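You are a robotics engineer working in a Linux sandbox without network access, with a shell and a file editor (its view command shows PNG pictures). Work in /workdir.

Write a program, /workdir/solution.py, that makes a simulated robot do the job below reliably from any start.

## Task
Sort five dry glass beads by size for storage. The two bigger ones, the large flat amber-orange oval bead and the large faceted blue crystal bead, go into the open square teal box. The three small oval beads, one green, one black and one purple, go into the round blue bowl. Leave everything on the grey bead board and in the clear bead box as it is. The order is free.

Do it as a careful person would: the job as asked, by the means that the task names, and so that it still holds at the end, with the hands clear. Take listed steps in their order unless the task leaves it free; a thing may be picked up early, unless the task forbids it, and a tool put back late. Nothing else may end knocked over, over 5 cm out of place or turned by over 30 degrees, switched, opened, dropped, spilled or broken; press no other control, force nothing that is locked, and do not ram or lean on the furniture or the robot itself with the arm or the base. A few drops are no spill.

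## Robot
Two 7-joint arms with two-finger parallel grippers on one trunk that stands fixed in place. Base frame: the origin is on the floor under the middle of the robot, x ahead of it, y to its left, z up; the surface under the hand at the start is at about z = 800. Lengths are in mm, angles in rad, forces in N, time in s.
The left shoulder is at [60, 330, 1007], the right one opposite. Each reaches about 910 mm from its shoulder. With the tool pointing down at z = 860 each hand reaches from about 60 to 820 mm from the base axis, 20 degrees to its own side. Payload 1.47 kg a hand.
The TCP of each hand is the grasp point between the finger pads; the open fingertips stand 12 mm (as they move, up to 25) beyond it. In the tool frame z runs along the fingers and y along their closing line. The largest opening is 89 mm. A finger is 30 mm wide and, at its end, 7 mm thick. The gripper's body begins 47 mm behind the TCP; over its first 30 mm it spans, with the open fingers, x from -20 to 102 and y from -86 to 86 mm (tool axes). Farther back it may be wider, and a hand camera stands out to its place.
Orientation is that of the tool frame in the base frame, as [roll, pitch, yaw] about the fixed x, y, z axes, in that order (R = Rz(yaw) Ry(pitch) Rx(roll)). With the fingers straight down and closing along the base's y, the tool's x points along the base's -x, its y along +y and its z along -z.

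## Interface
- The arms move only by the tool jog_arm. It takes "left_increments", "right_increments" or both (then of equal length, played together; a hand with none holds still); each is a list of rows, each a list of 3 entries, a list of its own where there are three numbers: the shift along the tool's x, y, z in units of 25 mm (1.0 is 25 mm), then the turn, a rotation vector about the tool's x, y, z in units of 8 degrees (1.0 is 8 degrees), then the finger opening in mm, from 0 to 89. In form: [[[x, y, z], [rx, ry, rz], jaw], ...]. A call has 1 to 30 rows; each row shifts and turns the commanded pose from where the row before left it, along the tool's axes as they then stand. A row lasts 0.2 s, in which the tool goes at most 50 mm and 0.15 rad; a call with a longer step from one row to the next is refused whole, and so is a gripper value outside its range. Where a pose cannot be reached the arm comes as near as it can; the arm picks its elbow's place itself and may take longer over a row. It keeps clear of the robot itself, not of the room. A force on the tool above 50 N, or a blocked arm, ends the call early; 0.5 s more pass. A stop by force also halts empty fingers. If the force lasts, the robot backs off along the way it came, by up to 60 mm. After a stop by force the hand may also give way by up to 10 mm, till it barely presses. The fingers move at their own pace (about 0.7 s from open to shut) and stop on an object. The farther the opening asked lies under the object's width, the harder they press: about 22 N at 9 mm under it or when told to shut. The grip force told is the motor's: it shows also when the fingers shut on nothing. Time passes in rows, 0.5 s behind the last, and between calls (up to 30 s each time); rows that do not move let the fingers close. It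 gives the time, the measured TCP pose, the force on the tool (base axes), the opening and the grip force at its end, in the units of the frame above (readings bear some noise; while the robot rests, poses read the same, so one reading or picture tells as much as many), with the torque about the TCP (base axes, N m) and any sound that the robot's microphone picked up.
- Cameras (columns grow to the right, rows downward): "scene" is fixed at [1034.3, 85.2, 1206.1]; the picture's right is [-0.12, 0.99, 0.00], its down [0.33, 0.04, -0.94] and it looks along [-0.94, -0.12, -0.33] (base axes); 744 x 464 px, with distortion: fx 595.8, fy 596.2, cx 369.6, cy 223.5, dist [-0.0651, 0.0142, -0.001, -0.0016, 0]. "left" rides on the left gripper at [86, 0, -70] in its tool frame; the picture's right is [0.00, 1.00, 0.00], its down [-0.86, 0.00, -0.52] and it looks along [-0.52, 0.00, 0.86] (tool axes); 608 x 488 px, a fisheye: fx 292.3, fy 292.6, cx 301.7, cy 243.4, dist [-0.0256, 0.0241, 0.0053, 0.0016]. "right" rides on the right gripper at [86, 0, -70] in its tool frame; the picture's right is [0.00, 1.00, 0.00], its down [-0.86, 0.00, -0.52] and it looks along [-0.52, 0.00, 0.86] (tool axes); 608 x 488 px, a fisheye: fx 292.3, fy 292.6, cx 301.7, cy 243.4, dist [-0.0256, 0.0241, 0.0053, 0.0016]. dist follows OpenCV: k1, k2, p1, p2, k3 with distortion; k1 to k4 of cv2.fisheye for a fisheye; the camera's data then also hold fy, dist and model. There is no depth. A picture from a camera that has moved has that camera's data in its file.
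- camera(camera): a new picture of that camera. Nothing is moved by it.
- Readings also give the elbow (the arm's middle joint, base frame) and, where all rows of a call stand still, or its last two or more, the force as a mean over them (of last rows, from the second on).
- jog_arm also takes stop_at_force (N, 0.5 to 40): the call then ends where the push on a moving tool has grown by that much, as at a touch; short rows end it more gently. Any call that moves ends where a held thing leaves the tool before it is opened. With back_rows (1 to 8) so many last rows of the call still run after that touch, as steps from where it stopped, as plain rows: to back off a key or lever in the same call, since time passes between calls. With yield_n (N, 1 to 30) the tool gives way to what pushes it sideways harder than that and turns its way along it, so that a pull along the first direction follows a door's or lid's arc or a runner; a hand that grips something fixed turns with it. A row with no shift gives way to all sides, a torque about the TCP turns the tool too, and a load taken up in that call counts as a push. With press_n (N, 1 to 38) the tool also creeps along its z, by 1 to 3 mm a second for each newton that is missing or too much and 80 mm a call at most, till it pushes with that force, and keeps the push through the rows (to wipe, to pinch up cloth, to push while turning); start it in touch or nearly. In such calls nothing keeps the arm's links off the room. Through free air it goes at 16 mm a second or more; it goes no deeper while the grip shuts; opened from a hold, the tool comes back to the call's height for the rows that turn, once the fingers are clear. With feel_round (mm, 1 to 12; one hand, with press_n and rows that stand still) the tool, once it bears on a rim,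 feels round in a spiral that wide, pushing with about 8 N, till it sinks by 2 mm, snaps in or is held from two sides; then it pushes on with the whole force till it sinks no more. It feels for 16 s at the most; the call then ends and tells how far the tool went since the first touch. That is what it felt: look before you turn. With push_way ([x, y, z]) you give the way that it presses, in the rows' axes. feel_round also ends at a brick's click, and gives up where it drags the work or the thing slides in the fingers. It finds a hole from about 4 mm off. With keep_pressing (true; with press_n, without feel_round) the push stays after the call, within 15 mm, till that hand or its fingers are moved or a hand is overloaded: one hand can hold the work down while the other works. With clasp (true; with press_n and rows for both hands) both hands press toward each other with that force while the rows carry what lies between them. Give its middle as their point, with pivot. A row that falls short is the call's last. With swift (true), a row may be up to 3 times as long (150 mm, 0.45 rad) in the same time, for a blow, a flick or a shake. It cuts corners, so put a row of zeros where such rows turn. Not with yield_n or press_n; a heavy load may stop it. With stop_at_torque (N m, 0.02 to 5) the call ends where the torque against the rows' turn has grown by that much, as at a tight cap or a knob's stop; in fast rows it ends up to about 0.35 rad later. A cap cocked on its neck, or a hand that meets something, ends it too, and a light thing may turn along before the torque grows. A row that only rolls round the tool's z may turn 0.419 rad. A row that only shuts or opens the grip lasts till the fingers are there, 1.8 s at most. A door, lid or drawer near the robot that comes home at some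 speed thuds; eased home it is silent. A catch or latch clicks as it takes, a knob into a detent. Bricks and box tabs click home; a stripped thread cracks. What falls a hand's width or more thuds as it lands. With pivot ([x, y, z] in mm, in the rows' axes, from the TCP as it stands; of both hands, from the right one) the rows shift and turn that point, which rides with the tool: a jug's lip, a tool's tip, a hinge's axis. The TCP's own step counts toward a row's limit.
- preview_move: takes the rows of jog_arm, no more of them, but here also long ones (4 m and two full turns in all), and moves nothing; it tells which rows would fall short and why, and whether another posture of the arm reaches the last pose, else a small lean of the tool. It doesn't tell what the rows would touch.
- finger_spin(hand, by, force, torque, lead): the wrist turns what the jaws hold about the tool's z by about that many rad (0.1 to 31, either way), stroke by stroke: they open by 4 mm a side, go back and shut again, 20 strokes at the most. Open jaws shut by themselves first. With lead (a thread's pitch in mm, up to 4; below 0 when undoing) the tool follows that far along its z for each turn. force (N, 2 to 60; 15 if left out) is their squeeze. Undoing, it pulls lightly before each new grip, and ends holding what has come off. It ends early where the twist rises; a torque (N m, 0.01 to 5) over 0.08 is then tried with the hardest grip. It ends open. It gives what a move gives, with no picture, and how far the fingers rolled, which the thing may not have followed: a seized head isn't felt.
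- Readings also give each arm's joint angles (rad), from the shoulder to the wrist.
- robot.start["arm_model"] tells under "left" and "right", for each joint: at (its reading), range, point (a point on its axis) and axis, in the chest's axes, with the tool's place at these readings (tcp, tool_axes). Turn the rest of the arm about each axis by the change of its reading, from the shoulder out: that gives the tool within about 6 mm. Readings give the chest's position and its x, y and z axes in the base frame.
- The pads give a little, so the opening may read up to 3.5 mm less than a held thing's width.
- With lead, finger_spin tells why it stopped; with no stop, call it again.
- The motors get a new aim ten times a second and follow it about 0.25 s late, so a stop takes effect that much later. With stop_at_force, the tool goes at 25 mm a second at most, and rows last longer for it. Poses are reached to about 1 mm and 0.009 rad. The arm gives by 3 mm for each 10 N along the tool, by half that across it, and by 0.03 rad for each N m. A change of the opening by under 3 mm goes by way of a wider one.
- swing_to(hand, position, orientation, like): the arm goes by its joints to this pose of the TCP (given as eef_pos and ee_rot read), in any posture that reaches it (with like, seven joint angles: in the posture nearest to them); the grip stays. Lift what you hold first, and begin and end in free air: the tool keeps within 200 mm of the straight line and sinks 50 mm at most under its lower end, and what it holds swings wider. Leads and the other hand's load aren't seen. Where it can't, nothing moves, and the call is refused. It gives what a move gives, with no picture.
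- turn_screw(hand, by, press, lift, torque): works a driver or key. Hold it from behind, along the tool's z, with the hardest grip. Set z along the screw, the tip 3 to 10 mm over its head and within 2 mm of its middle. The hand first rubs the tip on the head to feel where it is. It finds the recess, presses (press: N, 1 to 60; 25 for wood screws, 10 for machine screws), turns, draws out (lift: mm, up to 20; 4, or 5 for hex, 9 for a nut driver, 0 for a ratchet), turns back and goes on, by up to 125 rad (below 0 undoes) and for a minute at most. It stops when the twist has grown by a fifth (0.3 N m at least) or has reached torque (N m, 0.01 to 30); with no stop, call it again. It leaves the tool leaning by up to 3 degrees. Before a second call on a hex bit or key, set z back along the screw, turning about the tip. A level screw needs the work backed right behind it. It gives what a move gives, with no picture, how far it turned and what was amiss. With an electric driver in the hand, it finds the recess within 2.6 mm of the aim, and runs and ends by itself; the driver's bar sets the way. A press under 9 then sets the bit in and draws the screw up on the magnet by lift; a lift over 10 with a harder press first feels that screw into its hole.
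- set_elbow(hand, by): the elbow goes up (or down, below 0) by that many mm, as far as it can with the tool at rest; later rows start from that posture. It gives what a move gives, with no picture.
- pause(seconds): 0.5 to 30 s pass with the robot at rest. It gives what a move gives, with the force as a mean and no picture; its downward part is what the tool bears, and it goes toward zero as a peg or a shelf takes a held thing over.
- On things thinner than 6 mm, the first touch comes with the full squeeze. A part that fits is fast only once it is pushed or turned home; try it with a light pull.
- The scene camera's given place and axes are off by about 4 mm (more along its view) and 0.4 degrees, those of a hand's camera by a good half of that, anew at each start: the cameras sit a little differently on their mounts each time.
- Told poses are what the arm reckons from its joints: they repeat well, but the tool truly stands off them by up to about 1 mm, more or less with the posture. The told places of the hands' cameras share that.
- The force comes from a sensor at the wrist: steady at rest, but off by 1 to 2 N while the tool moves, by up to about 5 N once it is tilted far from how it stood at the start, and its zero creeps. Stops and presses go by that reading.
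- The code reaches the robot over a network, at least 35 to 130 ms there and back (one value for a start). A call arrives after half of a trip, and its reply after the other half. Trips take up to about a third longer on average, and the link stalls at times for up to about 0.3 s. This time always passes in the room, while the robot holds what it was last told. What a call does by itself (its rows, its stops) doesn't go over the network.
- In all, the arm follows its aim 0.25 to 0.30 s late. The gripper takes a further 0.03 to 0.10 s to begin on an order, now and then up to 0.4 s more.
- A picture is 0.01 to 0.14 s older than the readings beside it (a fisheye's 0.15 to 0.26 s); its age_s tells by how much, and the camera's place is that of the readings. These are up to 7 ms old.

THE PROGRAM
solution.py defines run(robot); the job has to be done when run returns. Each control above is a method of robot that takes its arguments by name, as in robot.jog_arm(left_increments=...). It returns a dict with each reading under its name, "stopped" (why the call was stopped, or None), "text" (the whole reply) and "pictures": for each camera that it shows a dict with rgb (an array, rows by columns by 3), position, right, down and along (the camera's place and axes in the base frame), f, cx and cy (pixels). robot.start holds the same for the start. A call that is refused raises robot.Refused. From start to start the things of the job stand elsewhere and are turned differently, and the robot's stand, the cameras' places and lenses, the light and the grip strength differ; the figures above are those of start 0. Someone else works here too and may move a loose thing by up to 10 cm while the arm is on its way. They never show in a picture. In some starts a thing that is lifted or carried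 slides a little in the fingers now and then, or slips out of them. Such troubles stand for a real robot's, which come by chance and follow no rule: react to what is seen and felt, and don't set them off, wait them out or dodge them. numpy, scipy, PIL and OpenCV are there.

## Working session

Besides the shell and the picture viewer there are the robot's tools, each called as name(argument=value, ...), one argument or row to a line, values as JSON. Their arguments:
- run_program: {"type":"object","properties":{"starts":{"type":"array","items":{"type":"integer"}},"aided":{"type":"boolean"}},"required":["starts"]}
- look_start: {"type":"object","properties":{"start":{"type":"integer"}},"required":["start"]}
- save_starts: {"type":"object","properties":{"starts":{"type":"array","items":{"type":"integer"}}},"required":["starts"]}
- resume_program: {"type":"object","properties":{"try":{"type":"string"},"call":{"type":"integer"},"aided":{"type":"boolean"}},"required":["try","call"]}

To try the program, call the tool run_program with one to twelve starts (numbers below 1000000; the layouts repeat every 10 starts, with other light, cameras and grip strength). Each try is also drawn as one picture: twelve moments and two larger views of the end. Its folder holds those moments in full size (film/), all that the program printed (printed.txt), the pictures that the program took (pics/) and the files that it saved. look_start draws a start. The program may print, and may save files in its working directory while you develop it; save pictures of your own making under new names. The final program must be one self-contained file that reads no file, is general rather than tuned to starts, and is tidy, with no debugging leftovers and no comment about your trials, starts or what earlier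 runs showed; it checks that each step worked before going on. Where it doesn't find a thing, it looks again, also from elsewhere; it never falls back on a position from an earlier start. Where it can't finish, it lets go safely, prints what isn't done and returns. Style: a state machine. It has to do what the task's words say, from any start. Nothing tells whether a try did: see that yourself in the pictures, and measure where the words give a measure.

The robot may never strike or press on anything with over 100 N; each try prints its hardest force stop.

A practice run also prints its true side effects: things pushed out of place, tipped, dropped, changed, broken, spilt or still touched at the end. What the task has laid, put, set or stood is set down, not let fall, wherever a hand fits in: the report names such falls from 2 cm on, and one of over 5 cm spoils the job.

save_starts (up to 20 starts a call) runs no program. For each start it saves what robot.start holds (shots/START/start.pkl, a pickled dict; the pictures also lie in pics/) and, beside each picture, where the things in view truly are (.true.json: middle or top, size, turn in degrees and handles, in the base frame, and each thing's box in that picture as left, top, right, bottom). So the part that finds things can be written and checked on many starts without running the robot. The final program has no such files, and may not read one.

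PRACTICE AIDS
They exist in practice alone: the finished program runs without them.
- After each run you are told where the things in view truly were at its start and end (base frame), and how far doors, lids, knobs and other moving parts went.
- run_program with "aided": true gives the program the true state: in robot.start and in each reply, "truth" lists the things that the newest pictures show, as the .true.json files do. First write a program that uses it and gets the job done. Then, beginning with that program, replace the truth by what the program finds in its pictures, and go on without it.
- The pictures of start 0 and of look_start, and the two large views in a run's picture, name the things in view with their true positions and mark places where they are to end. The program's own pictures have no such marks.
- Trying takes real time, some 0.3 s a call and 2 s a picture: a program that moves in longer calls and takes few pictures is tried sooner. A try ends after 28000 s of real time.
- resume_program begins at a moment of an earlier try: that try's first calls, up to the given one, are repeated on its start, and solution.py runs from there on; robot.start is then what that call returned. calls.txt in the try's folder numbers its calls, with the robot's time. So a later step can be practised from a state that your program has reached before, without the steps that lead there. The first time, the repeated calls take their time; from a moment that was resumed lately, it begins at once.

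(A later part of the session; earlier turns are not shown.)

View /workdir/view/close.png

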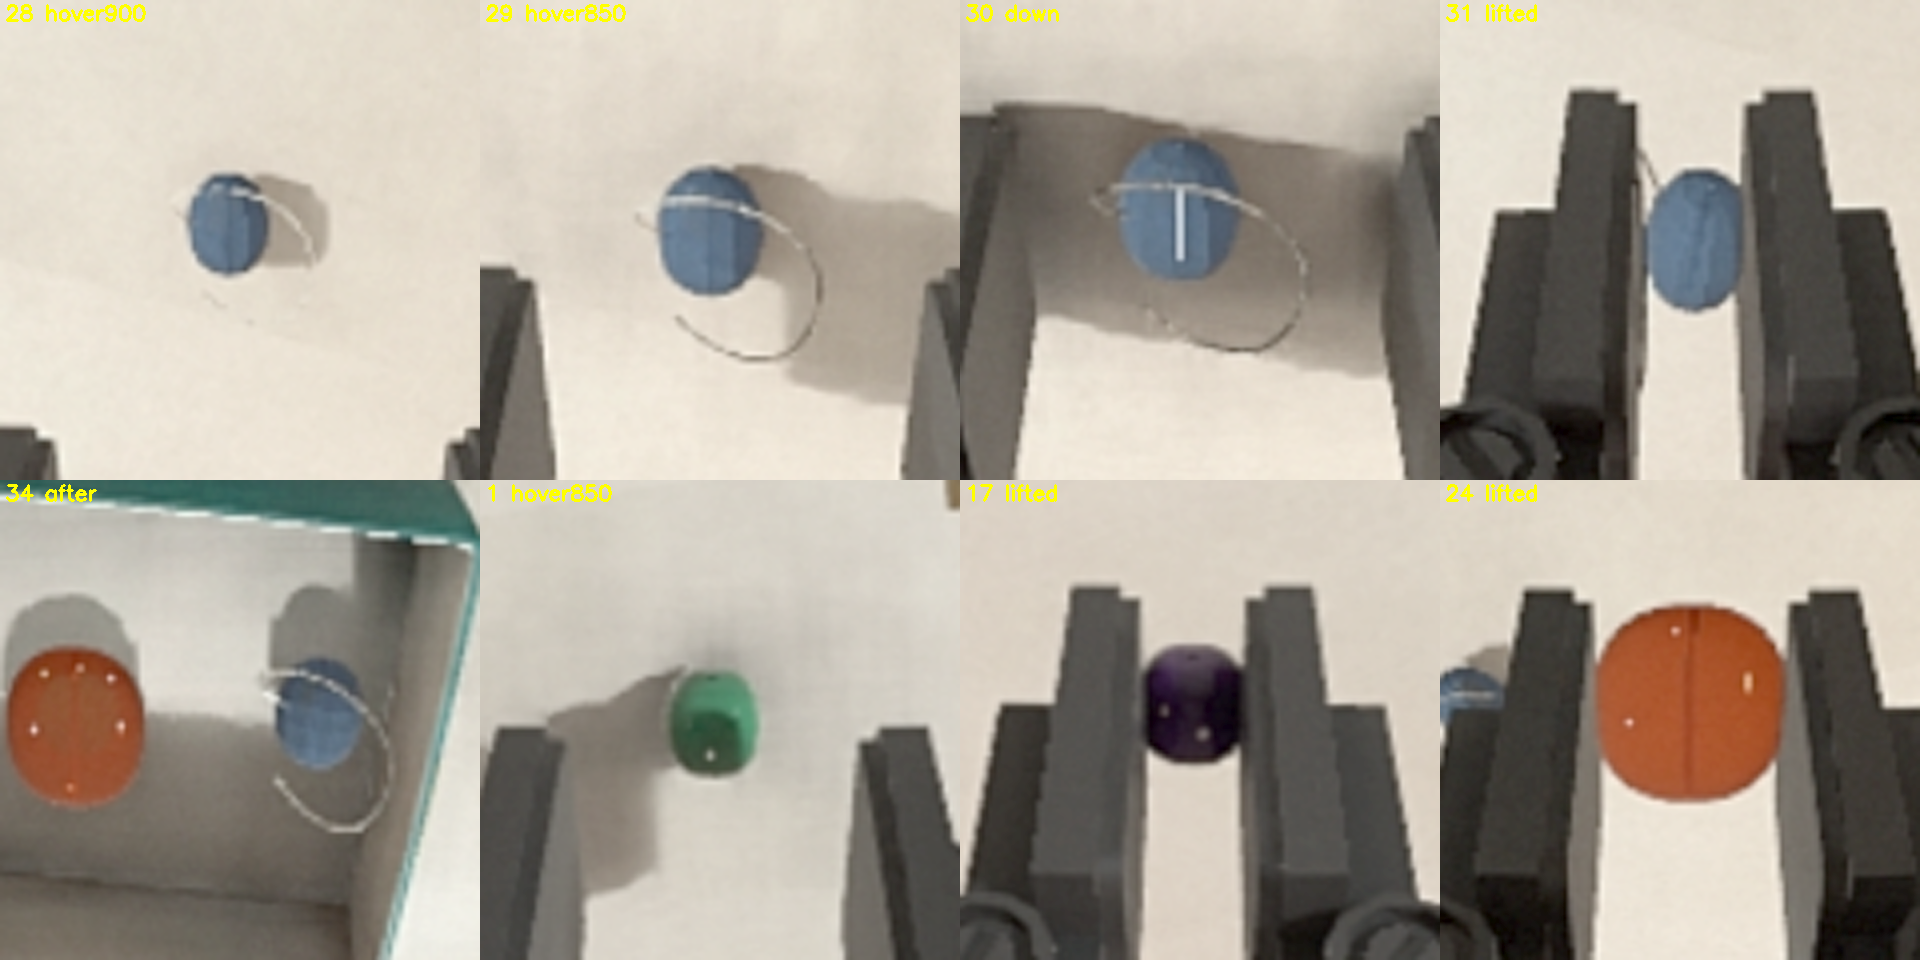

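```bash
cd /workdir; cat > solution.py <<'EOF'
import math, json
import numpy as np
from scipy.spatial.transform import Rotation as Rot

def down(psi):
    return Rot.from_euler('z', psi) * Rot.from_matrix(np.diag([-1.0, 1.0, -1.0]))
SIDE = {'left': 1, 'right': -1}
class R:
    def __init__(s, robot):
        s.robot = robot; s.last = robot.start; s.jaw = {'left': 89, 'right': 89}; s.log = []; s.known = {}
    def pose(s, h):
        return np.array(s.last[h + '_eef_pos'], float), Rot.from_euler('xyz', s.last[h + '_ee_rot'])
    def heading(s, h):
        r = s.pose(h)[1].as_matrix(); psi = math.atan2(-r[1, 0], -r[0, 0])
        guess = SIDE[h] * (s.last[h + '_joint angles'][6] + 2.8)
        return psi + 2 * math.pi * round((guess - psi) / (2 * math.pi))
    def move(s, h, p=None, psi=None, jaw=None, step=35, hold=0, **kw):
        p0, r0 = s.pose(h); a0 = s.heading(h)
        p = p0 if p is None else np.array(p, float)
        psi = a0 if psi is None else psi
        if jaw is not None: s.jaw[h] = jaw
        n = max(1, math.ceil(np.linalg.norm(p - p0) / step), math.ceil(abs(psi - a0) / 0.135))
        rows = []; r = r0
        for i in range(1, n + 1):
            r1 = down(a0 + (psi - a0) * i / n)
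            rows.append([(r.inv().apply((p - p0) / n) / 25).tolist(), ((r.inv() * r1).as_rotvec() / math.radians(8)).tolist(), s.jaw[h]])
            r = r1
        rows += [[[0, 0, 0], [0, 0, 0], s.jaw[h]]] * hold
        for k in range(0, len(rows), 30):
            s.last = L = s.robot.jog_arm(**{h + '_increments': rows[k:k + 30]}, **kw)
            if L['stopped']: break
        print('move', h, np.round(p, 1), round(psi, 2), '->', L['t'], L[h + '_eef_pos'], round(s.heading(h), 2), L[h + '_ft_force'], L[h + '_gripper_width'], L[h + '_gripper_force'], L[h + '_joint angles'][6], L['stopped'] and L['stopped'][:110], {k: v for k, v in L.items() if not k.startswith(('left_', 'right_', 'chest')) and k not in ('t', 'text', 'stopped', 'truth', 'pictures')} or '')
        return L
    def pic(s, cam, tag):
        r = s.robot.camera(camera=cam)
        T = [t for t in r['truth'] if t['name'] in ('faceted crystal bead', 'gift box', 'flat oval glass bead', 'oval bead', 'bead bowl')]
        s.log.append(dict(tag=tag, cam=cam, truth=T, jaw=s.last.get(cam + '_gripper_width'), t=s.last['t']))
        for t in T:
            if t['name'] != 'oval bead':
                o = s.known.get(t['name'])
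                if o and t['name'] in ('gift box', 'bead bowl') and np.linalg.norm(np.subtract(o['centre'], t['centre'])) > 3: print('!! MOVED', t, o['centre'], tag)
                s.known[t['name']] = t
        return T

def rng(h, psi):
    lo = -math.radians(175) if h == 'right' else -math.radians(5)
    return (psi - lo) % math.pi + lo

def run(robot):
    r = R(robot)
    rs = np.random.default_rng(int(robot.start['left_eef_pos'][0] * 10))
    r.move('right', (390, -190, 1060), 0); r.move('left', (390, 190, 1060), 0)
    def survey(tag):
        T = r.pic('right', tag) + r.pic('left', tag)
        return list({(t['name'], tuple(t['centre'])): t for t in T}.values())
    T = survey('survey')
    for hand, dname, names in (('right', 'bead bowl', ['oval bead']), ('left', 'gift box', ['flat oval glass bead', 'faceted crystal bead'])):
        other = 'left' if hand == 'right' else 'right'
        r.move(other, (380, 400 * SIDE[other], 1060), 0.3 * SIDE[other], jaw=89)
        placed = 0
        for attempt in range(7):
            dest = r.known[dname]
            todo = [t for t in T if t['name'] in names and np.linalg.norm(np.subtract(t['centre'], dest['centre'])[:2]) > 45]
            if not todo: break
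            b = sorted(todo, key=lambda t: t['name'], reverse=True)[0]
            extra = rs.uniform(-90, 90) if 'crystal' in b['name'] else 0
            ok = False
            for z in (900, 860, 860):
                c = np.array(b['centre']); psi = rng(hand, math.radians(b['yaw'] + extra))
                if z == 860 and np.linalg.norm(r.pose(hand)[0][:2] - c[:2]) > 5: r.move(hand, (c[0], c[1], 900), psi)
                r.move(hand, (c[0], c[1], z), psi, jaw=30 if b['name'] == 'oval bead' else 42)
                S = [t for t in r.pic(hand, f'hover{z}') if t['name'] == b['name'] and np.linalg.norm(np.subtract(t['centre'], r.known[dname]['centre'])[:2]) > 45]
                if not S: break
                b = min(S, key=lambda t: np.linalg.norm(np.subtract(t['centre'], c)))
                d = np.linalg.norm(np.subtract(b['centre'], c))
                if d > 2: print('!! BEAD MOVED', b, c, z)
                elif z == 860: ok = True; break
            if ok:
                r.move(hand, (c[0], c[1], 832), psi)
                L = r.move(hand, (c[0], c[1], 820), psi, step=1.5, stop_at_force=2.5)
                z = L[hand + '_eef_pos'][2]
                r.move(hand, (c[0], c[1], z + (1 if b['name'] == 'oval bead' else 1.8)), psi)
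                L = r.move(hand, jaw=0, hold=2)
                print('** GRASP', b['name'], 'extra', round(extra), 'touch', z, 'width', L[hand + '_gripper_width'])
                L = r.move(hand, (c[0], c[1], 875), psi, step=12)
                print('   lifted', [t for t in r.pic(hand, 'lifted') if t['name'] == b['name'] and t['centre'][2] > 830], L[hand + '_gripper_width'])
                held = lambda L: L[hand + '_gripper_width'] > 5 and not L['stopped']
                if held(L):
                    for k in range(3):
                        dest = r.known[dname]; d = np.array(dest['centre'])
                        if hand == 'left':
                            a = math.radians(dest['yaw']); psi = a % (math.pi / 2); off = 15 * (2 * placed - 1)
                        else:
                            psi = -0.3; off = (15, -12, 0)[min(placed, 2)]
                        d = d + off * np.array([math.cos(psi), math.sin(psi), 0])
                        if np.linalg.norm(r.pose(hand)[0][:2] - d[:2]) < 3: break
                        L = r.move(hand, (d[0], d[1], 875), psi, step=20)
                        if not held(L): break
                        r.pic(hand, 'over')
                if held(L):
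                    w = L[hand + '_gripper_width']
                    L = r.move(hand, (d[0], d[1], 822), psi, step=3, stop_at_force=2.5)
                    print('** SET', b['name'], 'off', off, 'touch', L[hand + '_eef_pos'][2], L[hand + '_gripper_width'])
                    r.move(hand, (d[0], d[1], L[hand + '_eef_pos'][2] + 1), psi)
                    r.move(hand, jaw=w + 7, hold=1); placed += 1
                else:
                    print('!! LOST', b['name'], L['text'][-300:].replace('\n', ' | '))
                    print([t for t in r.pic(hand, 'lost') if t['name'] == b['name']])
                p = r.pose(hand)[0]
                r.move(hand, (p[0], p[1], 895), step=15)
                r.move(hand, jaw=89, hold=1)
                S = r.pic(hand, 'after')
            r.move(hand, (390, 190 * SIDE[hand], 1060), 0, jaw=89)
            T = r.pic(hand, 'survey2')
        if hand == 'right':
            r.move('right', (380, -400, 1060), -0.3, jaw=89); r.move('left', (390, 190, 1060), 0); T = r.pic('left', 'survey2')
    json.dump(r.log, open('log.json', 'w'))
EOF
```

```text
(no output)
```

run_program(
  starts=[1,2,3,4,5],
  aided=true,
)

```text
start 1: the program ran to its end; ended at 149 s after 118 calls; force stops 0; side effects: none; picture: runs/003_start1/film.png
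truly, at the start (base frame, mm): faceted crystal bead middle [491.0, 224.0, 807.0], turned 36.0 degrees; gift box middle [305.0, 223.0, 816.0], turned -143.0 degrees; flat oval glass bead middle [421.0, 221.0, 804.0], turned 99.0 degrees; oval bead middle [461.0, -134.0, 805.0], turned 139.0 degrees; bead bowl middle [359.0, 66.0, 821.0], turned 179.0 degrees; oval bead middle [397.0, -122.0, 805.0], turned -96.0 degrees; oval bead middle [447.0, -288.0, 805.0], turned -27.0 degrees; resin pendant middle [575.0, -347.0, 808.0], turned -90.0 degrees; foil glass bead middle [648.0, 118.0, 809.0], turned -98.0 degrees; flower glass bead middle [644.0, 104.0, 808.0], turned 18.0 degrees; bronze coin bead middle [664.0, 115.0, 806.0], turned -115.0 degrees; resin pendant middle [625.0, -347.0, 808.0], turned -90.0 degrees; small heart bead middle [667.0, 101.0, 809.0], turned -20.0 degrees; pewter blank middle [575.0, -405.0, 806.0], turned -90.0 degrees; barrel bead middle [711.0, -127.0, 807.0], turned -20.0 degrees; packet of two rings middle [686.0, -11.0, 817.0], turned -138.0 degrees
truly, at the end (base frame, mm): faceted crystal bead middle [315.0, 233.0, 810.0], turned -72.0 degrees; gift box middle [305.0, 223.0, 816.0], turned -143.0 degrees; flat oval glass bead middle [293.0, 214.0, 808.0], turned 37.0 degrees; oval bead middle [376.0, 61.0, 812.0], turned 162.0 degrees; bead bowl middle [360.0, 67.0, 821.0], turned -180.0 degrees; oval bead middle [346.0, 70.0, 812.0], turned -17.0 degrees; oval bead middle [360.0, 66.0, 812.0], turned -10.0 degrees; pewter blank middle [575.0, -405.0, 806.0], turned -90.0 degrees; resin pendant middle [575.0, -347.0, 808.0], turned -90.0 degrees; packet of blue beads middle [600.0, -475.0, 807.0], turned -90.0 degrees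; finishing tray middle [600.0, -460.0, 806.0], turned -90.0 degrees; pewter blank middle [625.0, -405.0, 806.0], turned -90.0 degrees; resin pendant middle [625.0, -347.0, 808.0], turned -90.0 degrees; packet of pink beads middle [600.0, -550.0, 807.0], turned -90.0 degrees; foil glass bead middle [648.0, 118.0, 809.0], turned -98.0 degrees; flower glass bead middle [644.0, 104.0, 808.0], turned 18.0 degrees
 tool's z of": [2.618, -4.014], 'stopped in row 7 (left hand)': "the force on the tool changed by as much as was asked; the commanded pose now lies on the row's line, as far along as the tool got"}
move left [491. 224. 826.] 2.6 -> 131.1 [491.1, 223.7, 826.1] 2.61 [0.2, 0.3, 0.1] 42.4 0.0 -0.457 None {"left joints allow a turn about the tool's z of": [2.618, -4.014]}
move left [491.1 223.7 826.1] 2.61 -> 132.3 [490.9, 223.8, 826.1] 2.61 [0.2, 0.1, 0.3] 25.6 27.5 -0.464 None {"left joints allow a turn about the tool's z of": [2.618, -4.014]}
** GRASP faceted crystal bead extra -67 touch 824.2 width 25.6
move left [491. 224. 875.] 2.6 -> 134.0 [491.7, 224.3, 875.3] 2.6 [0.2, 0.1, 0.1] 25.6 28.1 -0.344 None {"left joints allow a turn about the tool's z of": [2.618, -4.014]}
   lifted [{'name': 'faceted crystal bead', 'centre': [492.0, 225.0, 856.0], 'size': [25.0, 22.0, 12.0], 'yaw': 36.0, 'tilt': 5, 'foot_top_z': [848.0, 863.0]}] 25.6
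move left [317. 232. 875.] 0.65 -> 137.8 [316.2, 232.1, 874.3] 0.64 [0.4, 0.2, 0.2] 25.6 28.1 -1.66 None {"left joints allow a turn about the tool's z of": [1.745, -6.109]}
move left [317. 232. 822.] 0.65 -> 142.0 [316.6, 232.3, 830.3] 0.64 [0.1, 0.1, 0.4] 25.6 27.7 -1.639 stopped in row 17 (left hand): the force on the tool changed by as much as was asked; the commanded pose now l {"left joints allow a turn about the tool's z of": [1.745, -5.934], 'stopped in row 17 (left hand)': "the force on the tool changed by as much as was asked; the commanded pose now lies on the row's line, as far along as the tool got"}
** SET faceted crystal bead off 15 touch 830.3 25.6
move left [317.  232.  831.3] 0.65 -> 142.9 [316.6, 232.3, 831.5] 0.65 [0.2, 0.0, -0.2] 25.6 28.1 -1.648 None {"left joints allow a turn about the tool's z of": [1.745, -5.934]}
move left [316.6 232.3 831.5] 0.65 -> 143.9 [316.7, 232.3, 831.4] 0.65 [0.0, 0.1, 0.1] 32.8 0.2 -1.653 None {"left joints allow a turn about the tool's z of": [1.745, -5.934]}
move left [316.7 232.3 895. ] 0.65 -> 145.6 [316.3, 231.5, 894.9] 0.65 [0.1, 0.0, -0.1] 32.8 0.0 -1.658 None {"left joints allow a turn about the tool's z of": [1.92, -6.109]}
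move left [316.3 231.5 894.9] 0.65 -> 146.6 [316.5, 231.6, 894.9] 0.65 [0.1, 0.0, -0.1] 88.8 0.0 -1.663 None {"left joints allow a turn about the tool's z of": [1.92, -6.109]}
move left [ 390.  190. 1060.] 0 -> 148.6 [389.1, 188.9, 1060.6] -0.01 [0.1, 0.1, 0.0] 88.8 0.1 -2.318 None {"left joints allow a turn about the tool's z of": [1.571, -5.934]}

start 2: the program ran to its end; ended at 146 s after 110 calls; force stops 0; side effects: none; picture: runs/003_start2/film.png
truly, at the start (base frame, mm): faceted crystal bead middle [617.0, 270.0, 807.0], turned -171.0 degrees; gift box middle [575.0, -6.0, 816.0], turned 84.0 degrees; flat oval glass bead middle [425.0, 231.0, 804.0], turned 86.0 degrees; oval bead middle [614.0, -179.0, 805.0], turned -103.0 degrees; bead bowl middle [445.0, 53.0, 821.0], turned -110.0 degrees; oval bead middle [453.0, -217.0, 805.0], turned -94.0 degrees; oval bead middle [566.0, -284.0, 805.0], turned 125.0 degrees; plain brass bar middle [645.0, 680.0, 803.0], turned -90.0 degrees; gold bangle middle [700.0, 565.0, 810.0], turned -90.0 degrees; sponge middle [690.0, 820.0, 816.0]; flower brooch middle [672.0, 495.0, 810.0], turned -90.0 degrees; repair tray middle [700.0, 500.0, 807.0], turned -90.0 degrees; water jug middle [820.0, 680.0, 872.0], turned 0.0 degrees; glue remover spray trigger middle [710.0, 980.0, 980.0], turned to -0.0 degrees (shut 0.0, open 20.0); silver cuff middle [722.0, 435.0, 816.0], turned 180.0 degrees; bench brush middle [790.0, 850.0, 817.0], turned -90.0 degrees
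truly, at the end (base frame, mm): faceted crystal bead middle [577.0, 9.0, 810.0], turned 156.0 degrees; gift box middle [575.0, -6.0, 816.0], turned 84.0 degrees; flat oval glass bead middle [573.0, -22.0, 808.0], turned 84.0 degrees; oval bead middle [460.0, 48.0, 812.0], turned -22.0 degrees; bead bowl middle [446.0, 53.0, 821.0], turned -108.0 degrees; oval bead middle [434.0, 57.0, 812.0], turned -17.0 degrees; oval bead middle [447.0, 52.0, 812.0], turned 169.0 degrees; resin pendant middle [675.0, -447.0, 808.0], turned -90.0 degrees; pewter blank middle [675.0, -505.0, 806.0], turned -90.0 degrees; resin pendant middle [725.0, -447.0, 808.0], turned -90.0 degrees; packet of blue beads middle [700.0, -575.0, 807.0], turned -90.0 degrees; finishing tray middle [700.0, -560.0, 806.0], turned -90.0 degrees; pewter blank middle [725.0, -505.0, 806.0], turned -90.0 degrees
truly, parts that move: glue remover spray trigger turns from 0 (shut) to 20 (open) degrees: -0 at the start, -0 to -0 on the way, -0 at the end
tool's z of": [2.793, -4.538], 'stopped in row 7 (left hand)': "the force on the tool changed by as much as was asked; the commanded pose now lies on the row's line, as far along as the tool got"}
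move left [617.  270.  825.3] 2.19 -> 128.8 [617.1, 270.6, 825.6] 2.19 [0.0, 0.1, 0.2] 42.5 0.2 -0.86 None {"left joints allow a turn about the tool's z of": [2.793, -4.538]}
move left [617.1 270.6 825.6] 2.19 -> 130.0 [617.5, 270.9, 825.6] 2.19 [0.1, -0.1, 0.2] 25.2 27.1 -0.878 None {"left joints allow a turn about the tool's z of": [2.793, -4.538]}
** GRASP faceted crystal bead extra -63 touch 823.5 width 25.2
move left [617. 270. 875.] 2.19 -> 131.5 [616.6, 270.0, 875.6] 2.19 [0.0, 0.0, 0.3] 25.2 26.8 -0.857 None {"left joints allow a turn about the tool's z of": [2.793, -4.538]}
   lifted [{'name': 'faceted crystal bead', 'centre': [617.0, 270.0, 857.0], 'size': [25.0, 22.0, 12.0], 'yaw': -167.0, 'tilt': 8, 'foot_top_z': [849.0, 865.0]}] 25.2
move left [576.6   8.9 875. ] 1.47 -> 135.0 [577.6, 8.5, 874.1] 1.47 [0.2, 0.6, 0.3] 25.2 26.6 -1.047 None {"left joints allow a turn about the tool's z of": [2.269, -4.538]}
move left [576.6   8.9 822. ] 1.47 -> 139.1 [576.1, 8.3, 829.7] 1.46 [0.1, 0.0, 0.9] 25.2 26.7 -1.047 stopped in row 18 (left hand): the force on the tool changed by as much as was asked; the commanded pose now l {"left joints allow a turn about the tool's z of": [2.443, -4.712], 'stopped in row 18 (left hand)': "the force on the tool changed by as much as was asked; the commanded pose now lies on the row's line, as far along as the tool got"}
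** SET faceted crystal bead off 15 touch 829.7 25.2
move left [576.6   8.9 830.7] 1.47 -> 139.9 [575.3, 9.2, 830.5] 1.47 [0.0, -0.2, 0.1] 25.2 26.8 -1.037 None {"left joints allow a turn about the tool's z of": [2.443, -4.712]}
move left [575.3   9.2 830.5] 1.47 -> 140.8 [575.8, 8.9, 830.7] 1.47 [0.1, 0.0, 0.2] 31.7 0.1 -1.04 None {"left joints allow a turn about the tool's z of": [2.443, -4.712]}
move left [575.8   8.9 895. ] 1.47 -> 142.4 [575.9, 9.5, 895.3] 1.47 [0.0, 0.1, 0.2] 31.7 0.1 -1.054 None {"left joints allow a turn about the tool's z of": [2.269, -4.538]}
move left [575.9   9.5 895.3] 1.47 -> 143.4 [576.2, 9.6, 895.6] 1.47 [0.0, 0.0, 0.3] 88.6 0.0 -1.054 None {"left joints allow a turn about the tool's z of": [2.269, -4.538]}
move left [ 390.  190. 1060.] 0 -> 146.2 [389.6, 188.9, 1059.0] -0.0 [0.0, 0.0, 0.4] 88.6 0.1 -2.793 None {"left joints allow a turn about the tool's z of": [0.349, -6.283]}

start 3: the program ran to its end; ended at 151 s after 110 calls; force stops 0; side effects: none; picture: runs/003_start3/film.png
truly, at the start (base frame, mm): faceted crystal bead middle [571.0, 242.0, 807.0], turned -25.0 degrees; gift box middle [403.0, 2.0, 816.0], turned -24.0 degrees; flat oval glass bead middle [405.0, 262.0, 804.0], turned 170.0 degrees; oval bead middle [475.0, -106.0, 805.0], turned -81.0 degrees; bead bowl middle [535.0, 19.0, 821.0], turned -11.0 degrees; oval bead middle [418.0, -127.0, 805.0], turned 34.0 degrees; oval bead middle [470.0, -283.0, 805.0], turned -71.0 degrees; flower brooch middle [622.0, 545.0, 810.0], turned -90.0 degrees; plain brass bar middle [595.0, 730.0, 803.0], turned -90.0 degrees; resin pendant middle [625.0, -397.0, 808.0], turned -90.0 degrees; gold bangle middle [650.0, 615.0, 810.0], turned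 -90.0 degrees; repair tray middle [650.0, 550.0, 807.0], turned -90.0 degrees; resin pendant middle [675.0, -397.0, 808.0], turned -90.0 degrees; pewter blank middle [625.0, -455.0, 806.0], turned -90.0 degrees; silver cuff middle [672.0, 485.0, 816.0], turned 180.0 degrees; packet of two rings middle [736.0, -61.0, 817.0], turned -138.0 degrees
truly, at the end (base frame, mm): faceted crystal bead middle [408.0, 16.0, 810.0], turned -130.0 degrees; gift box middle [404.0, 2.0, 816.0], turned -24.0 degrees; flat oval glass bead middle [397.0, -12.0, 808.0], turned 64.0 degrees; oval bead middle [546.0, 17.0, 812.0], turned -12.0 degrees; bead bowl middle [535.0, 21.0, 821.0], turned -14.0 degrees; oval bead middle [525.0, 24.0, 812.0], turned 161.0 degrees; oval bead middle [535.0, 21.0, 819.0], turned -18.0 degrees; resin pendant middle [625.0, -397.0, 808.0], turned -90.0 degrees; pewter blank middle [625.0, -455.0, 806.0], turned -90.0 degrees; packet of blue beads middle [650.0, -525.0, 807.0], turned -90.0 degrees; resin pendant middle [675.0, -397.0, 808.0], turned -90.0 degrees; finishing tray middle [650.0, -510.0, 806.0], turned -90.0 degrees; pewter blank middle [675.0, -455.0, 806.0], turned -90.0 degrees; head pin middle [688.0, 50.0, 812.0], turned 105.0 degrees; foil glass bead middle [698.0, 68.0, 809.0], turned -98.0 degrees; packet of pink beads middle [650.0, -600.0, 807.0], turned -90.0 degrees
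z of": [3.491, -3.84], 'stopped in row 8 (left hand)': "the force on the tool changed by as much as was asked; the commanded pose now lies on the row's line, as far along as the tool got"}
move left [571.  242.  825.1] 2.79 -> 133.3 [570.8, 241.8, 825.3] 2.78 [-0.6, 0.3, 0.3] 42.5 0.1 -0.204 None {"left joints allow a turn about the tool's z of": [3.491, -3.84]}
move left [570.8 241.8 825.3] 2.78 -> 134.6 [571.2, 242.5, 825.6] 2.78 [-0.3, 0.2, 0.1] 18.4 28.5 -0.209 None {"left joints allow a turn about the tool's z of": [3.491, -3.84]}
** GRASP faceted crystal bead extra 5 touch 823.3 width 18.4
move left [571. 242. 875.] 2.79 -> 136.2 [570.5, 241.9, 874.7] 2.79 [-0.2, 0.3, 0.5] 18.4 28.4 -0.192 None {"left joints allow a turn about the tool's z of": [2.967, -3.316]}
   lifted [{'name': 'faceted crystal bead', 'centre': [570.0, 242.0, 858.0], 'size': [25.0, 22.0, 12.0], 'yaw': -36.0, 'tilt': 9, 'foot_top_z': [850.0, 866.0]}] 18.4
move left [409.1  15.7 875. ] 1.15 -> 139.7 [409.7, 14.5, 874.0] 1.16 [-0.1, 0.1, 0.4] 18.4 27.5 -1.208 None {"left joints allow a turn about the tool's z of": [1.92, -4.189]}
move left [409.1  15.7 822. ] 1.15 -> 143.9 [409.0, 15.9, 828.5] 1.16 [-0.1, 0.2, 0.9] 18.4 27.9 -1.189 stopped in row 17 (left hand): the force on the tool changed by as much as was asked; the commanded pose now l {"left joints allow a turn about the tool's z of": [1.92, -4.363], 'stopped in row 17 (left hand)': "the force on the tool changed by as much as was asked; the commanded pose now lies on the row's line, as far along as the tool got"}
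** SET faceted crystal bead off 15 touch 828.5 18.4
move left [409.1  15.7 829.5] 1.15 -> 144.8 [407.9, 14.5, 829.8] 1.15 [-0.6, -0.1, 0.2] 18.4 27.9 -1.18 None {"left joints allow a turn about the tool's z of": [1.92, -4.363]}
move left [407.9  14.5 829.8] 1.15 -> 145.8 [409.2, 15.0, 829.5] 1.15 [-0.1, 0.2, 0.0] 25.6 0.0 -1.197 None {"left joints allow a turn about the tool's z of": [1.92, -4.363]}
move left [409.2  15.  895. ] 1.15 -> 147.4 [408.6, 15.3, 895.5] 1.15 [-0.4, 0.2, 0.2] 25.6 0.0 -1.237 None {"left joints allow a turn about the tool's z of": [1.745, -4.189]}
move left [408.6  15.3 895.5] 1.15 -> 148.4 [408.4, 15.6, 895.0] 1.15 [-0.3, 0.0, 0.5] 88.4 0.0 -1.227 None {"left joints allow a turn about the tool's z of": [1.745, -4.189]}
move left [ 390.  190. 1060.] 0 -> 151.0 [391.0, 189.7, 1059.6] -0.0 [-0.4, 0.0, -0.1] 88.4 0.1 -2.754 None {"left joints allow a turn about the tool's z of": [0.349, -6.283]}

start 4: the program ran to its end; ended at 139 s after 109 calls; force stops 0; side effects: none; picture: runs/003_start4/film.png
truly, at the start (base frame, mm): faceted crystal bead middle [522.0, 281.0, 807.0], turned 20.0 degrees; gift box middle [396.0, 70.0, 816.0], turned 61.0 degrees; flat oval glass bead middle [384.0, 183.0, 804.0], turned -43.0 degrees; oval bead middle [538.0, -175.0, 805.0], turned -100.0 degrees; bead bowl middle [535.0, -9.0, 821.0], turned 90.0 degrees; oval bead middle [507.0, -216.0, 805.0], turned 158.0 degrees; oval bead middle [570.0, -254.0, 805.0], turned -168.0 degrees
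truly, at the end (base frame, mm): faceted crystal bead middle [402.0, 85.0, 810.0], turned -80.0 degrees; gift box middle [396.0, 70.0, 816.0], turned 61.0 degrees; flat oval glass bead middle [389.0, 57.0, 808.0], turned -119.0 degrees; oval bead middle [549.0, -15.0, 812.0], turned -46.0 degrees; bead bowl middle [537.0, -9.0, 821.0], turned 88.0 degrees; oval bead middle [525.0, -5.0, 812.0], turned 161.0 degrees; oval bead middle [539.0, -5.0, 813.0], turned -41.0 degrees; resin pendant middle [625.0, -447.0, 808.0], turned -90.0 degrees; pewter blank middle [625.0, -505.0, 806.0], turned -90.0 degrees; resin pendant middle [675.0, -447.0, 808.0], turned -90.0 degrees; pewter blank middle [675.0, -505.0, 806.0], turned -90.0 degrees; packet of blue beads middle [650.0, -575.0, 807.0], turned -90.0 degrees; finishing tray middle [650.0, -560.0, 806.0], turned -90.0 degrees; head pin middle [688.0, 0.0, 812.0], turned 105.0 degrees; foil glass bead middle [697.0, 18.0, 809.0], turned -98.0 degrees; heart bead middle [706.0, 31.0, 806.0], turned -82.0 degrees
93, -3.491], 'stopped in row 8 (left hand)': "the force on the tool changed by as much as was asked; the commanded pose now lies on the row's line, as far along as the tool got"}
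move left [522.  281.  825.5] 2.76 -> 120.5 [522.0, 280.7, 825.8] 2.76 [0.1, 0.2, -0.2] 41.9 0.1 -0.302 None {"left joints allow a turn about the tool's z of": [2.793, -3.491]}
move left [522.  280.7 825.8] 2.76 -> 122.3 [522.4, 280.4, 826.1] 2.76 [0.1, 0.1, 2.3] 26.7 27.9 -0.295 None {"left joints allow a turn about the tool's z of": [2.793, -3.491]}
** GRASP faceted crystal bead extra -42 touch 823.7 width 26.7
move left [522. 281. 875.] 2.76 -> 123.9 [521.2, 281.2, 874.2] 2.77 [0.0, 0.2, -0.1] 26.7 28.0 -0.276 None {"left joints allow a turn about the tool's z of": [2.793, -3.316]}
   lifted [{'name': 'faceted crystal bead', 'centre': [521.0, 280.0, 855.0], 'size': [25.0, 22.0, 12.0], 'yaw': 19.0, 'tilt': 6, 'foot_top_z': [847.0, 862.0]}] 26.7
move left [403.3  83.1 875. ] 1.06 -> 127.2 [403.2, 83.8, 874.8] 1.07 [-0.3, 0.4, -0.5] 26.7 28.1 -1.456 None {"left joints allow a turn about the tool's z of": [1.571, -4.363]}
move left [403.3  83.1 822. ] 1.06 -> 131.3 [403.4, 83.6, 830.0] 1.06 [-0.1, 0.0, 0.6] 26.7 28.1 -1.443 stopped in row 17 (left hand): the force on the tool changed by as much as was asked; the commanded pose now l {"left joints allow a turn about the tool's z of": [1.571, -4.538], 'stopped in row 17 (left hand)': "the force on the tool changed by as much as was asked; the commanded pose now lies on the row's line, as far along as the tool got"}
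** SET faceted crystal bead off 15 touch 830.0 26.7
move left [403.3  83.1 831. ] 1.06 -> 132.1 [403.4, 83.4, 831.0] 1.07 [-0.4, 0.1, -0.3] 26.7 27.7 -1.433 None {"left joints allow a turn about the tool's z of": [1.571, -4.538]}
move left [403.4  83.4 831. ] 1.07 -> 133.1 [403.1, 83.1, 831.1] 1.07 [-0.1, 0.1, -0.3] 34.1 0.1 -1.442 None {"left joints allow a turn about the tool's z of": [1.571, -4.538]}
move left [403.1  83.1 895. ] 1.07 -> 134.7 [403.4, 83.1, 895.3] 1.07 [-0.2, 0.1, -0.2] 34.1 0.0 -1.464 None {"left joints allow a turn about the tool's z of": [1.571, -4.538]}
move left [403.4  83.1 895.3] 1.07 -> 136.3 [403.3, 83.2, 895.1] 1.07 [-0.3, 0.3, -0.4] 88.7 0.1 -1.464 None {"left joints allow a turn about the tool's z of": [1.571, -4.538]}
move left [ 390.  190. 1060.] 0 -> 138.6 [389.7, 189.5, 1060.3] -0.0 [0.0, 0.3, -0.2] 88.7 0.1 -2.716 None {"left joints allow a turn about the tool's z of": [0.349, -6.283]}

start 5: the program ran to its end; ended at 141 s after 110 calls; force stops 0; side effects: none; picture: runs/003_start5/film.png
truly, at the start (base frame, mm): faceted crystal bead middle [630.0, 275.0, 807.0], turned 41.0 degrees; gift box middle [426.0, 92.0, 816.0], turned 39.0 degrees; flat oval glass bead middle [564.0, 290.0, 804.0], turned -71.0 degrees; oval bead middle [580.0, -150.0, 805.0], turned -90.0 degrees; bead bowl middle [584.0, -46.0, 821.0], turned 12.0 degrees; oval bead middle [506.0, -166.0, 805.0], turned 78.0 degrees; oval bead middle [627.0, -297.0, 805.0], turned 36.0 degrees; resin pendant middle [675.0, -397.0, 808.0], turned -90.0 degrees; packet of two rings middle [786.0, -61.0, 817.0], turned -138.0 degrees; flower brooch middle [672.0, 545.0, 810.0], turned -90.0 degrees; plain brass bar middle [645.0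, 730.0, 803.0], turned -90.0 degrees; resin pendant middle [725.0, -397.0, 808.0], turned -90.0 degrees
truly, at the end (base frame, mm): faceted crystal bead middle [437.0, 101.0, 810.0], turned 19.0 degrees; gift box middle [427.0, 92.0, 816.0], turned 39.0 degrees; flat oval glass bead middle [416.0, 83.0, 808.0], turned -141.0 degrees; oval bead middle [600.0, -54.0, 812.0], turned -18.0 degrees; bead bowl middle [585.0, -47.0, 821.0], turned 11.0 degrees; oval bead middle [570.0, -44.0, 812.0], turned 164.0 degrees; oval bead middle [584.0, -45.0, 812.0], turned 131.0 degrees; resin pendant middle [675.0, -397.0, 808.0], turned -90.0 degrees; pewter blank middle [675.0, -455.0, 806.0], turned -90.0 degrees; packet of blue beads middle [700.0, -525.0, 807.0], turned -90.0 degrees; finishing tray middle [700.0, -510.0, 806.0], turned -90.0 degrees; resin pendant middle [725.0, -397.0, 808.0], turned -90.0 degrees; pewter blank middle [725.0, -455.0, 806.0], turned -90.0 degrees; packet of pink beads middle [700.0, -600.0, 807.0], turned -90.0 degrees
of": [0.698, -5.934], 'stopped in row 8 (left hand)': "the force on the tool changed by as much as was asked; the commanded pose now lies on the row's line, as far along as the tool got"}
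move left [630. 275. 826.] 0.79 -> 125.0 [629.7, 275.3, 825.8] 0.79 [0.1, 0.2, 0.4] 42.0 0.0 -2.473 None {"left joints allow a turn about the tool's z of": [0.698, -5.934]}
move left [629.7 275.3 825.8] 0.79 -> 126.2 [629.6, 274.9, 826.1] 0.79 [0.1, 0.1, 0.5] 18.3 27.2 -2.477 None {"left joints allow a turn about the tool's z of": [0.698, -5.934]}
** GRASP faceted crystal bead extra 4 touch 824.2 width 18.3
move left [630. 275. 875.] 0.79 -> 127.7 [629.7, 275.6, 874.0] 0.79 [0.2, 0.2, -0.1] 18.3 28.0 -2.442 None {"left joints allow a turn about the tool's z of": [0.698, -5.934]}
   lifted [{'name': 'faceted crystal bead', 'centre': [629.0, 275.0, 855.0], 'size': [25.0, 22.0, 12.0], 'yaw': 26.0, 'tilt': 8, 'foot_top_z': [847.0, 863.0]}] 18.3
move left [437.7 101.4 875. ] 0.68 -> 131.0 [437.7, 101.4, 875.8] 0.68 [0.1, 0.4, 0.0] 18.3 27.9 -1.918 None {"left joints allow a turn about the tool's z of": [1.047, -4.887]}
move left [437.7 101.4 822. ] 0.68 -> 135.0 [438.0, 101.2, 830.3] 0.68 [0.3, 0.1, 0.3] 18.3 27.6 -1.983 stopped in row 17 (left hand): the force on the tool changed by as much as was asked; the commanded pose now l {"left joints allow a turn about the tool's z of": [1.047, -5.76], 'stopped in row 17 (left hand)': "the force on the tool changed by as much as was asked; the commanded pose now lies on the row's line, as far along as the tool got"}
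** SET faceted crystal bead off 15 touch 830.3 18.3
move left [437.7 101.4 831.3] 0.68 -> 135.7 [438.1, 102.2, 831.4] 0.68 [0.1, 0.2, -0.1] 18.3 27.7 -1.958 None {"left joints allow a turn about the tool's z of": [1.047, -5.76]}
move left [438.1 102.2 831.4] 0.68 -> 136.7 [438.1, 102.1, 831.3] 0.68 [0.0, 0.3, -0.2] 24.9 0.1 -1.958 None {"left joints allow a turn about the tool's z of": [1.047, -5.76]}
move left [438.1 102.1 895. ] 0.68 -> 138.3 [437.8, 102.1, 894.6] 0.68 [0.2, 0.3, -0.3] 24.9 0.1 -1.922 None {"left joints allow a turn about the tool's z of": [1.047, -4.887]}
move left [437.8 102.1 894.6] 0.68 -> 139.2 [437.7, 102.1, 894.7] 0.69 [0.2, 0.4, -0.3] 88.8 0.0 -1.911 None {"left joints allow a turn about the tool's z of": [1.047, -4.887]}
move left [ 390.  190. 1060.] 0 -> 141.1 [390.4, 191.3, 1059.5] -0.01 [0.2, 0.1, -0.2] 88.8 0.0 -2.578 None {"left joints allow a turn about the tool's z of": [1.571, -6.283]}
```

```bash
cd /workdir; for s in 1 2 3 4 5; do echo == $s; grep -E '^(\*\*|!!)' runs/003_start$s/printed.txt | cut -c1-330 | sed 's/faceted crystal bead/crystal/; s/flat oval glass bead/amber/; s/oval bead/oval/' | tr '\n' ';' ; echo; done; grep -o "{'[a-z ]*':[^}]*}" runs/003_start*/printed.txt | grep -v "'name'" | grep -v "stopped in row" | cut -c1-200 | sort | uniq -c | head
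```

```text
== 1
** GRASP oval extra 0 touch 825.0 width 11.6;** SET oval off 15 touch 838.4 11.6;** GRASP oval extra 0 touch 825.2 width 11.6;** SET oval off -12 touch 837.2 11.6;!! BEAD MOVED {'name': 'oval', 'centre': [504.0, -265.0, 805.0], 'size': [14.0, 12.0, 10.0], 'yaw': -29.0, 'tilt': 0, 'foot_top_z': [800.0, 810.0]} [ 447. -288.  805.] 860;!! BEAD MOVED {'name': 'oval', 'centre': [509.0, -263.0, 805.0], 'size': [14.0, 12.0, 10.0], 'yaw': -29.0, 'tilt': 0, 'foot_top_z': [800.0, 810.0]} [ 504. -265.  805.] 860;** GRASP oval extra 0 touch 824.9 width 11.6;** SET oval off 0 touch 838.0 11.6;** GRASP amber extra 0 touch 824.4 width 20.9;** SET amber off -15 touch 830.4 20.9;** GRASP crystal extra -67 touch 824.2 width 25.6;** SET crystal off 15 touch 830.3 25.6;
== 2
** GRASP oval extra 0 touch 824.9 width 11.5;** SET oval off 15 touch 839.0 11.5;** GRASP oval extra 0 touch 824.9 width 11.5;** SET oval off -12 touch 836.3 11.5;** GRASP oval extra 0 touch 825.1 width 11.5;** SET oval off 0 touch 838.5 11.5;** GRASP amber extra 0 touch 823.9 width 20.9;** SET amber off -15 touch 829.4 20.9;** GRASP crystal extra -63 touch 823.5 width 25.2;** SET crystal off 15 touch 829.7 25.2;
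== 3
** GRASP oval extra 0 touch 825.4 width 11.5;** SET oval off 15 touch 837.2 11.5;** GRASP oval extra 0 touch 825.3 width 11.5;** SET oval off -12 touch 836.4 11.5;!! MOVED {'name': 'bead bowl', 'centre': [535.0, 21.0, 821.0], 'size': [100.0, 98.0, 41.0], 'yaw': -14.0, 'tilt': 0, 'foot_top_z': [800.0, 841.0]} [537.0, 18.0, 821.0] after;** GRASP oval extra 0 touch 825.1 width 11.5;** SET oval off 0 touch 841.8 11.5;** GRASP amber extra 0 touch 823.3 width 20.9;** SET amber off -15 touch 829.4 20.9;** GRASP crystal extra 5 touch 823.3 width 18.4;** SET crystal off 15 touch 828.5 18.4;
== 4
** GRASP oval extra 0 touch 825.2 width 11.5;** SET oval off 15 touch 838.5 11.5;** GRASP oval extra 0 touch 825.2 width 11.5;** SET oval off -12 touch 844.4 11.5;** GRASP oval extra 0 touch 825.1 width 11.5;** SET oval off 0 touch 841.5 11.5;** GRASP amber extra 0 touch 823.8 width 20.8;** SET amber off -15 touch 830.0 20.8;** GRASP crystal extra -42 touch 823.7 width 26.7;** SET crystal off 15 touch 830.0 26.7;
== 5
** GRASP oval extra 0 touch 825.7 width 11.7;** SET oval off 15 touch 838.6 11.7;** GRASP oval extra 0 touch 825.8 width 11.7;** SET oval off -12 touch 836.9 11.7;** GRASP oval extra 0 touch 825.9 width 11.7;** SET oval off 0 touch 841.2 11.7;** GRASP amber extra 0 touch 823.9 width 20.7;** SET amber off -15 touch 830.2 20.7;** GRASP crystal extra 4 touch 824.2 width 18.3;** SET crystal off 15 touch 830.3 18.3;
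```

```bash
cd /workdir; cat > data.py <<'EOF'
import json,glob,pickle,os
import numpy as np, cv2
JOB=('faceted crystal bead','gift box','flat oval glass bead','oval bead','bead bowl')
def load_pic(png):
    p=json.load(open(png[:-4]+'.json'))
    for k in ('position','right','down','along','dist'): p[k]=np.array(p[k],float)
    p['rgb']=cv2.imread(png)[...,::-1].copy()
    return p
def run_items(folder):
    log=json.load(open(folder+'/log.json'))
    pngs=[f for f in sorted(glob.glob(folder+'/pics/*.png')) if not os.path.basename(f).startswith('000')]
    assert len(pngs)==len(log),(folder,len(pngs),len(log))
    for f,e in zip(pngs,log):
        assert e['cam'] in f
        yield dict(e,png=f)
def shot_items(cams=('left','right')):
    for d in sorted(glob.glob('shots/*'),key=lambda s:int(s.split('/')[1])):
        T={}
        for c in ('scene','left','right'):
            for t in json.load(open(f'{d}/pics/000_{c}.true.json'))['things']:
                if t['name'] in JOB: T[(t['name'],tuple(t['centre']))]=t
        for c in cams:
            yield dict(tag='start',cam=c,truth=list(T.values()),jaw=89,png=f'{d}/pics/000_{c}.png')
def all_runs(pat='runs/*'):
    for f in sorted(glob.glob(pat)):
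        if os.path.exists(f+'/log.json'):
            yield from run_items(f)
EOF
cat > v0.py <<'EOF'
import numpy as np, cv2
def project(p,P):
    d=np.asarray(P,float)-p['position']
    x,y,z=d@p['right'],d@p['down'],d@p['along']
    r=np.hypot(x,y)+1e-9; th=np.arctan2(r,z); k=p['dist']; t2=th*th
    s=th*(1+t2*(k[0]+t2*(k[1]+t2*(k[2]+t2*k[3]))))/r
    return p['cx']+p['f']*s*x, p['cy']+p['fy']*s*y
def plan(p,c,half,z,res):
    a=np.arange(-half,half+1e-6,res)
    X,Y=np.meshgrid(c[0]+a,c[1]+a,indexing='ij')
    u,v=project(p,np.dstack([X,Y,np.full_like(X,z)]))
    return cv2.remap(p['rgb'],u.astype('f4'),v.astype('f4'),cv2.INTER_LINEAR)
EOF
python3 - <<'EOF'
from data import *; from v0 import *
tiles=[]
for it in all_runs('runs/003*'):
    if it['tag'] in('over','after'):
        p=load_pic(it['png'])
        n='bead bowl' if it['cam']=='right' else 'gift box'
        t=[t for t in it['truth'] if t['name']==n][0]
        tiles.append(plan(p,t['centre'],80,t['foot_top_z'][1],0.82)[:196,:196])
print(len(tiles))
tiles=tiles[:50]
g=np.vstack([np.hstack(tiles[k:k+10]) for k in range(0,50,10)])
cv2.imwrite('view/cont.png',g[...,::-1])
EOF
```

```text
50
```

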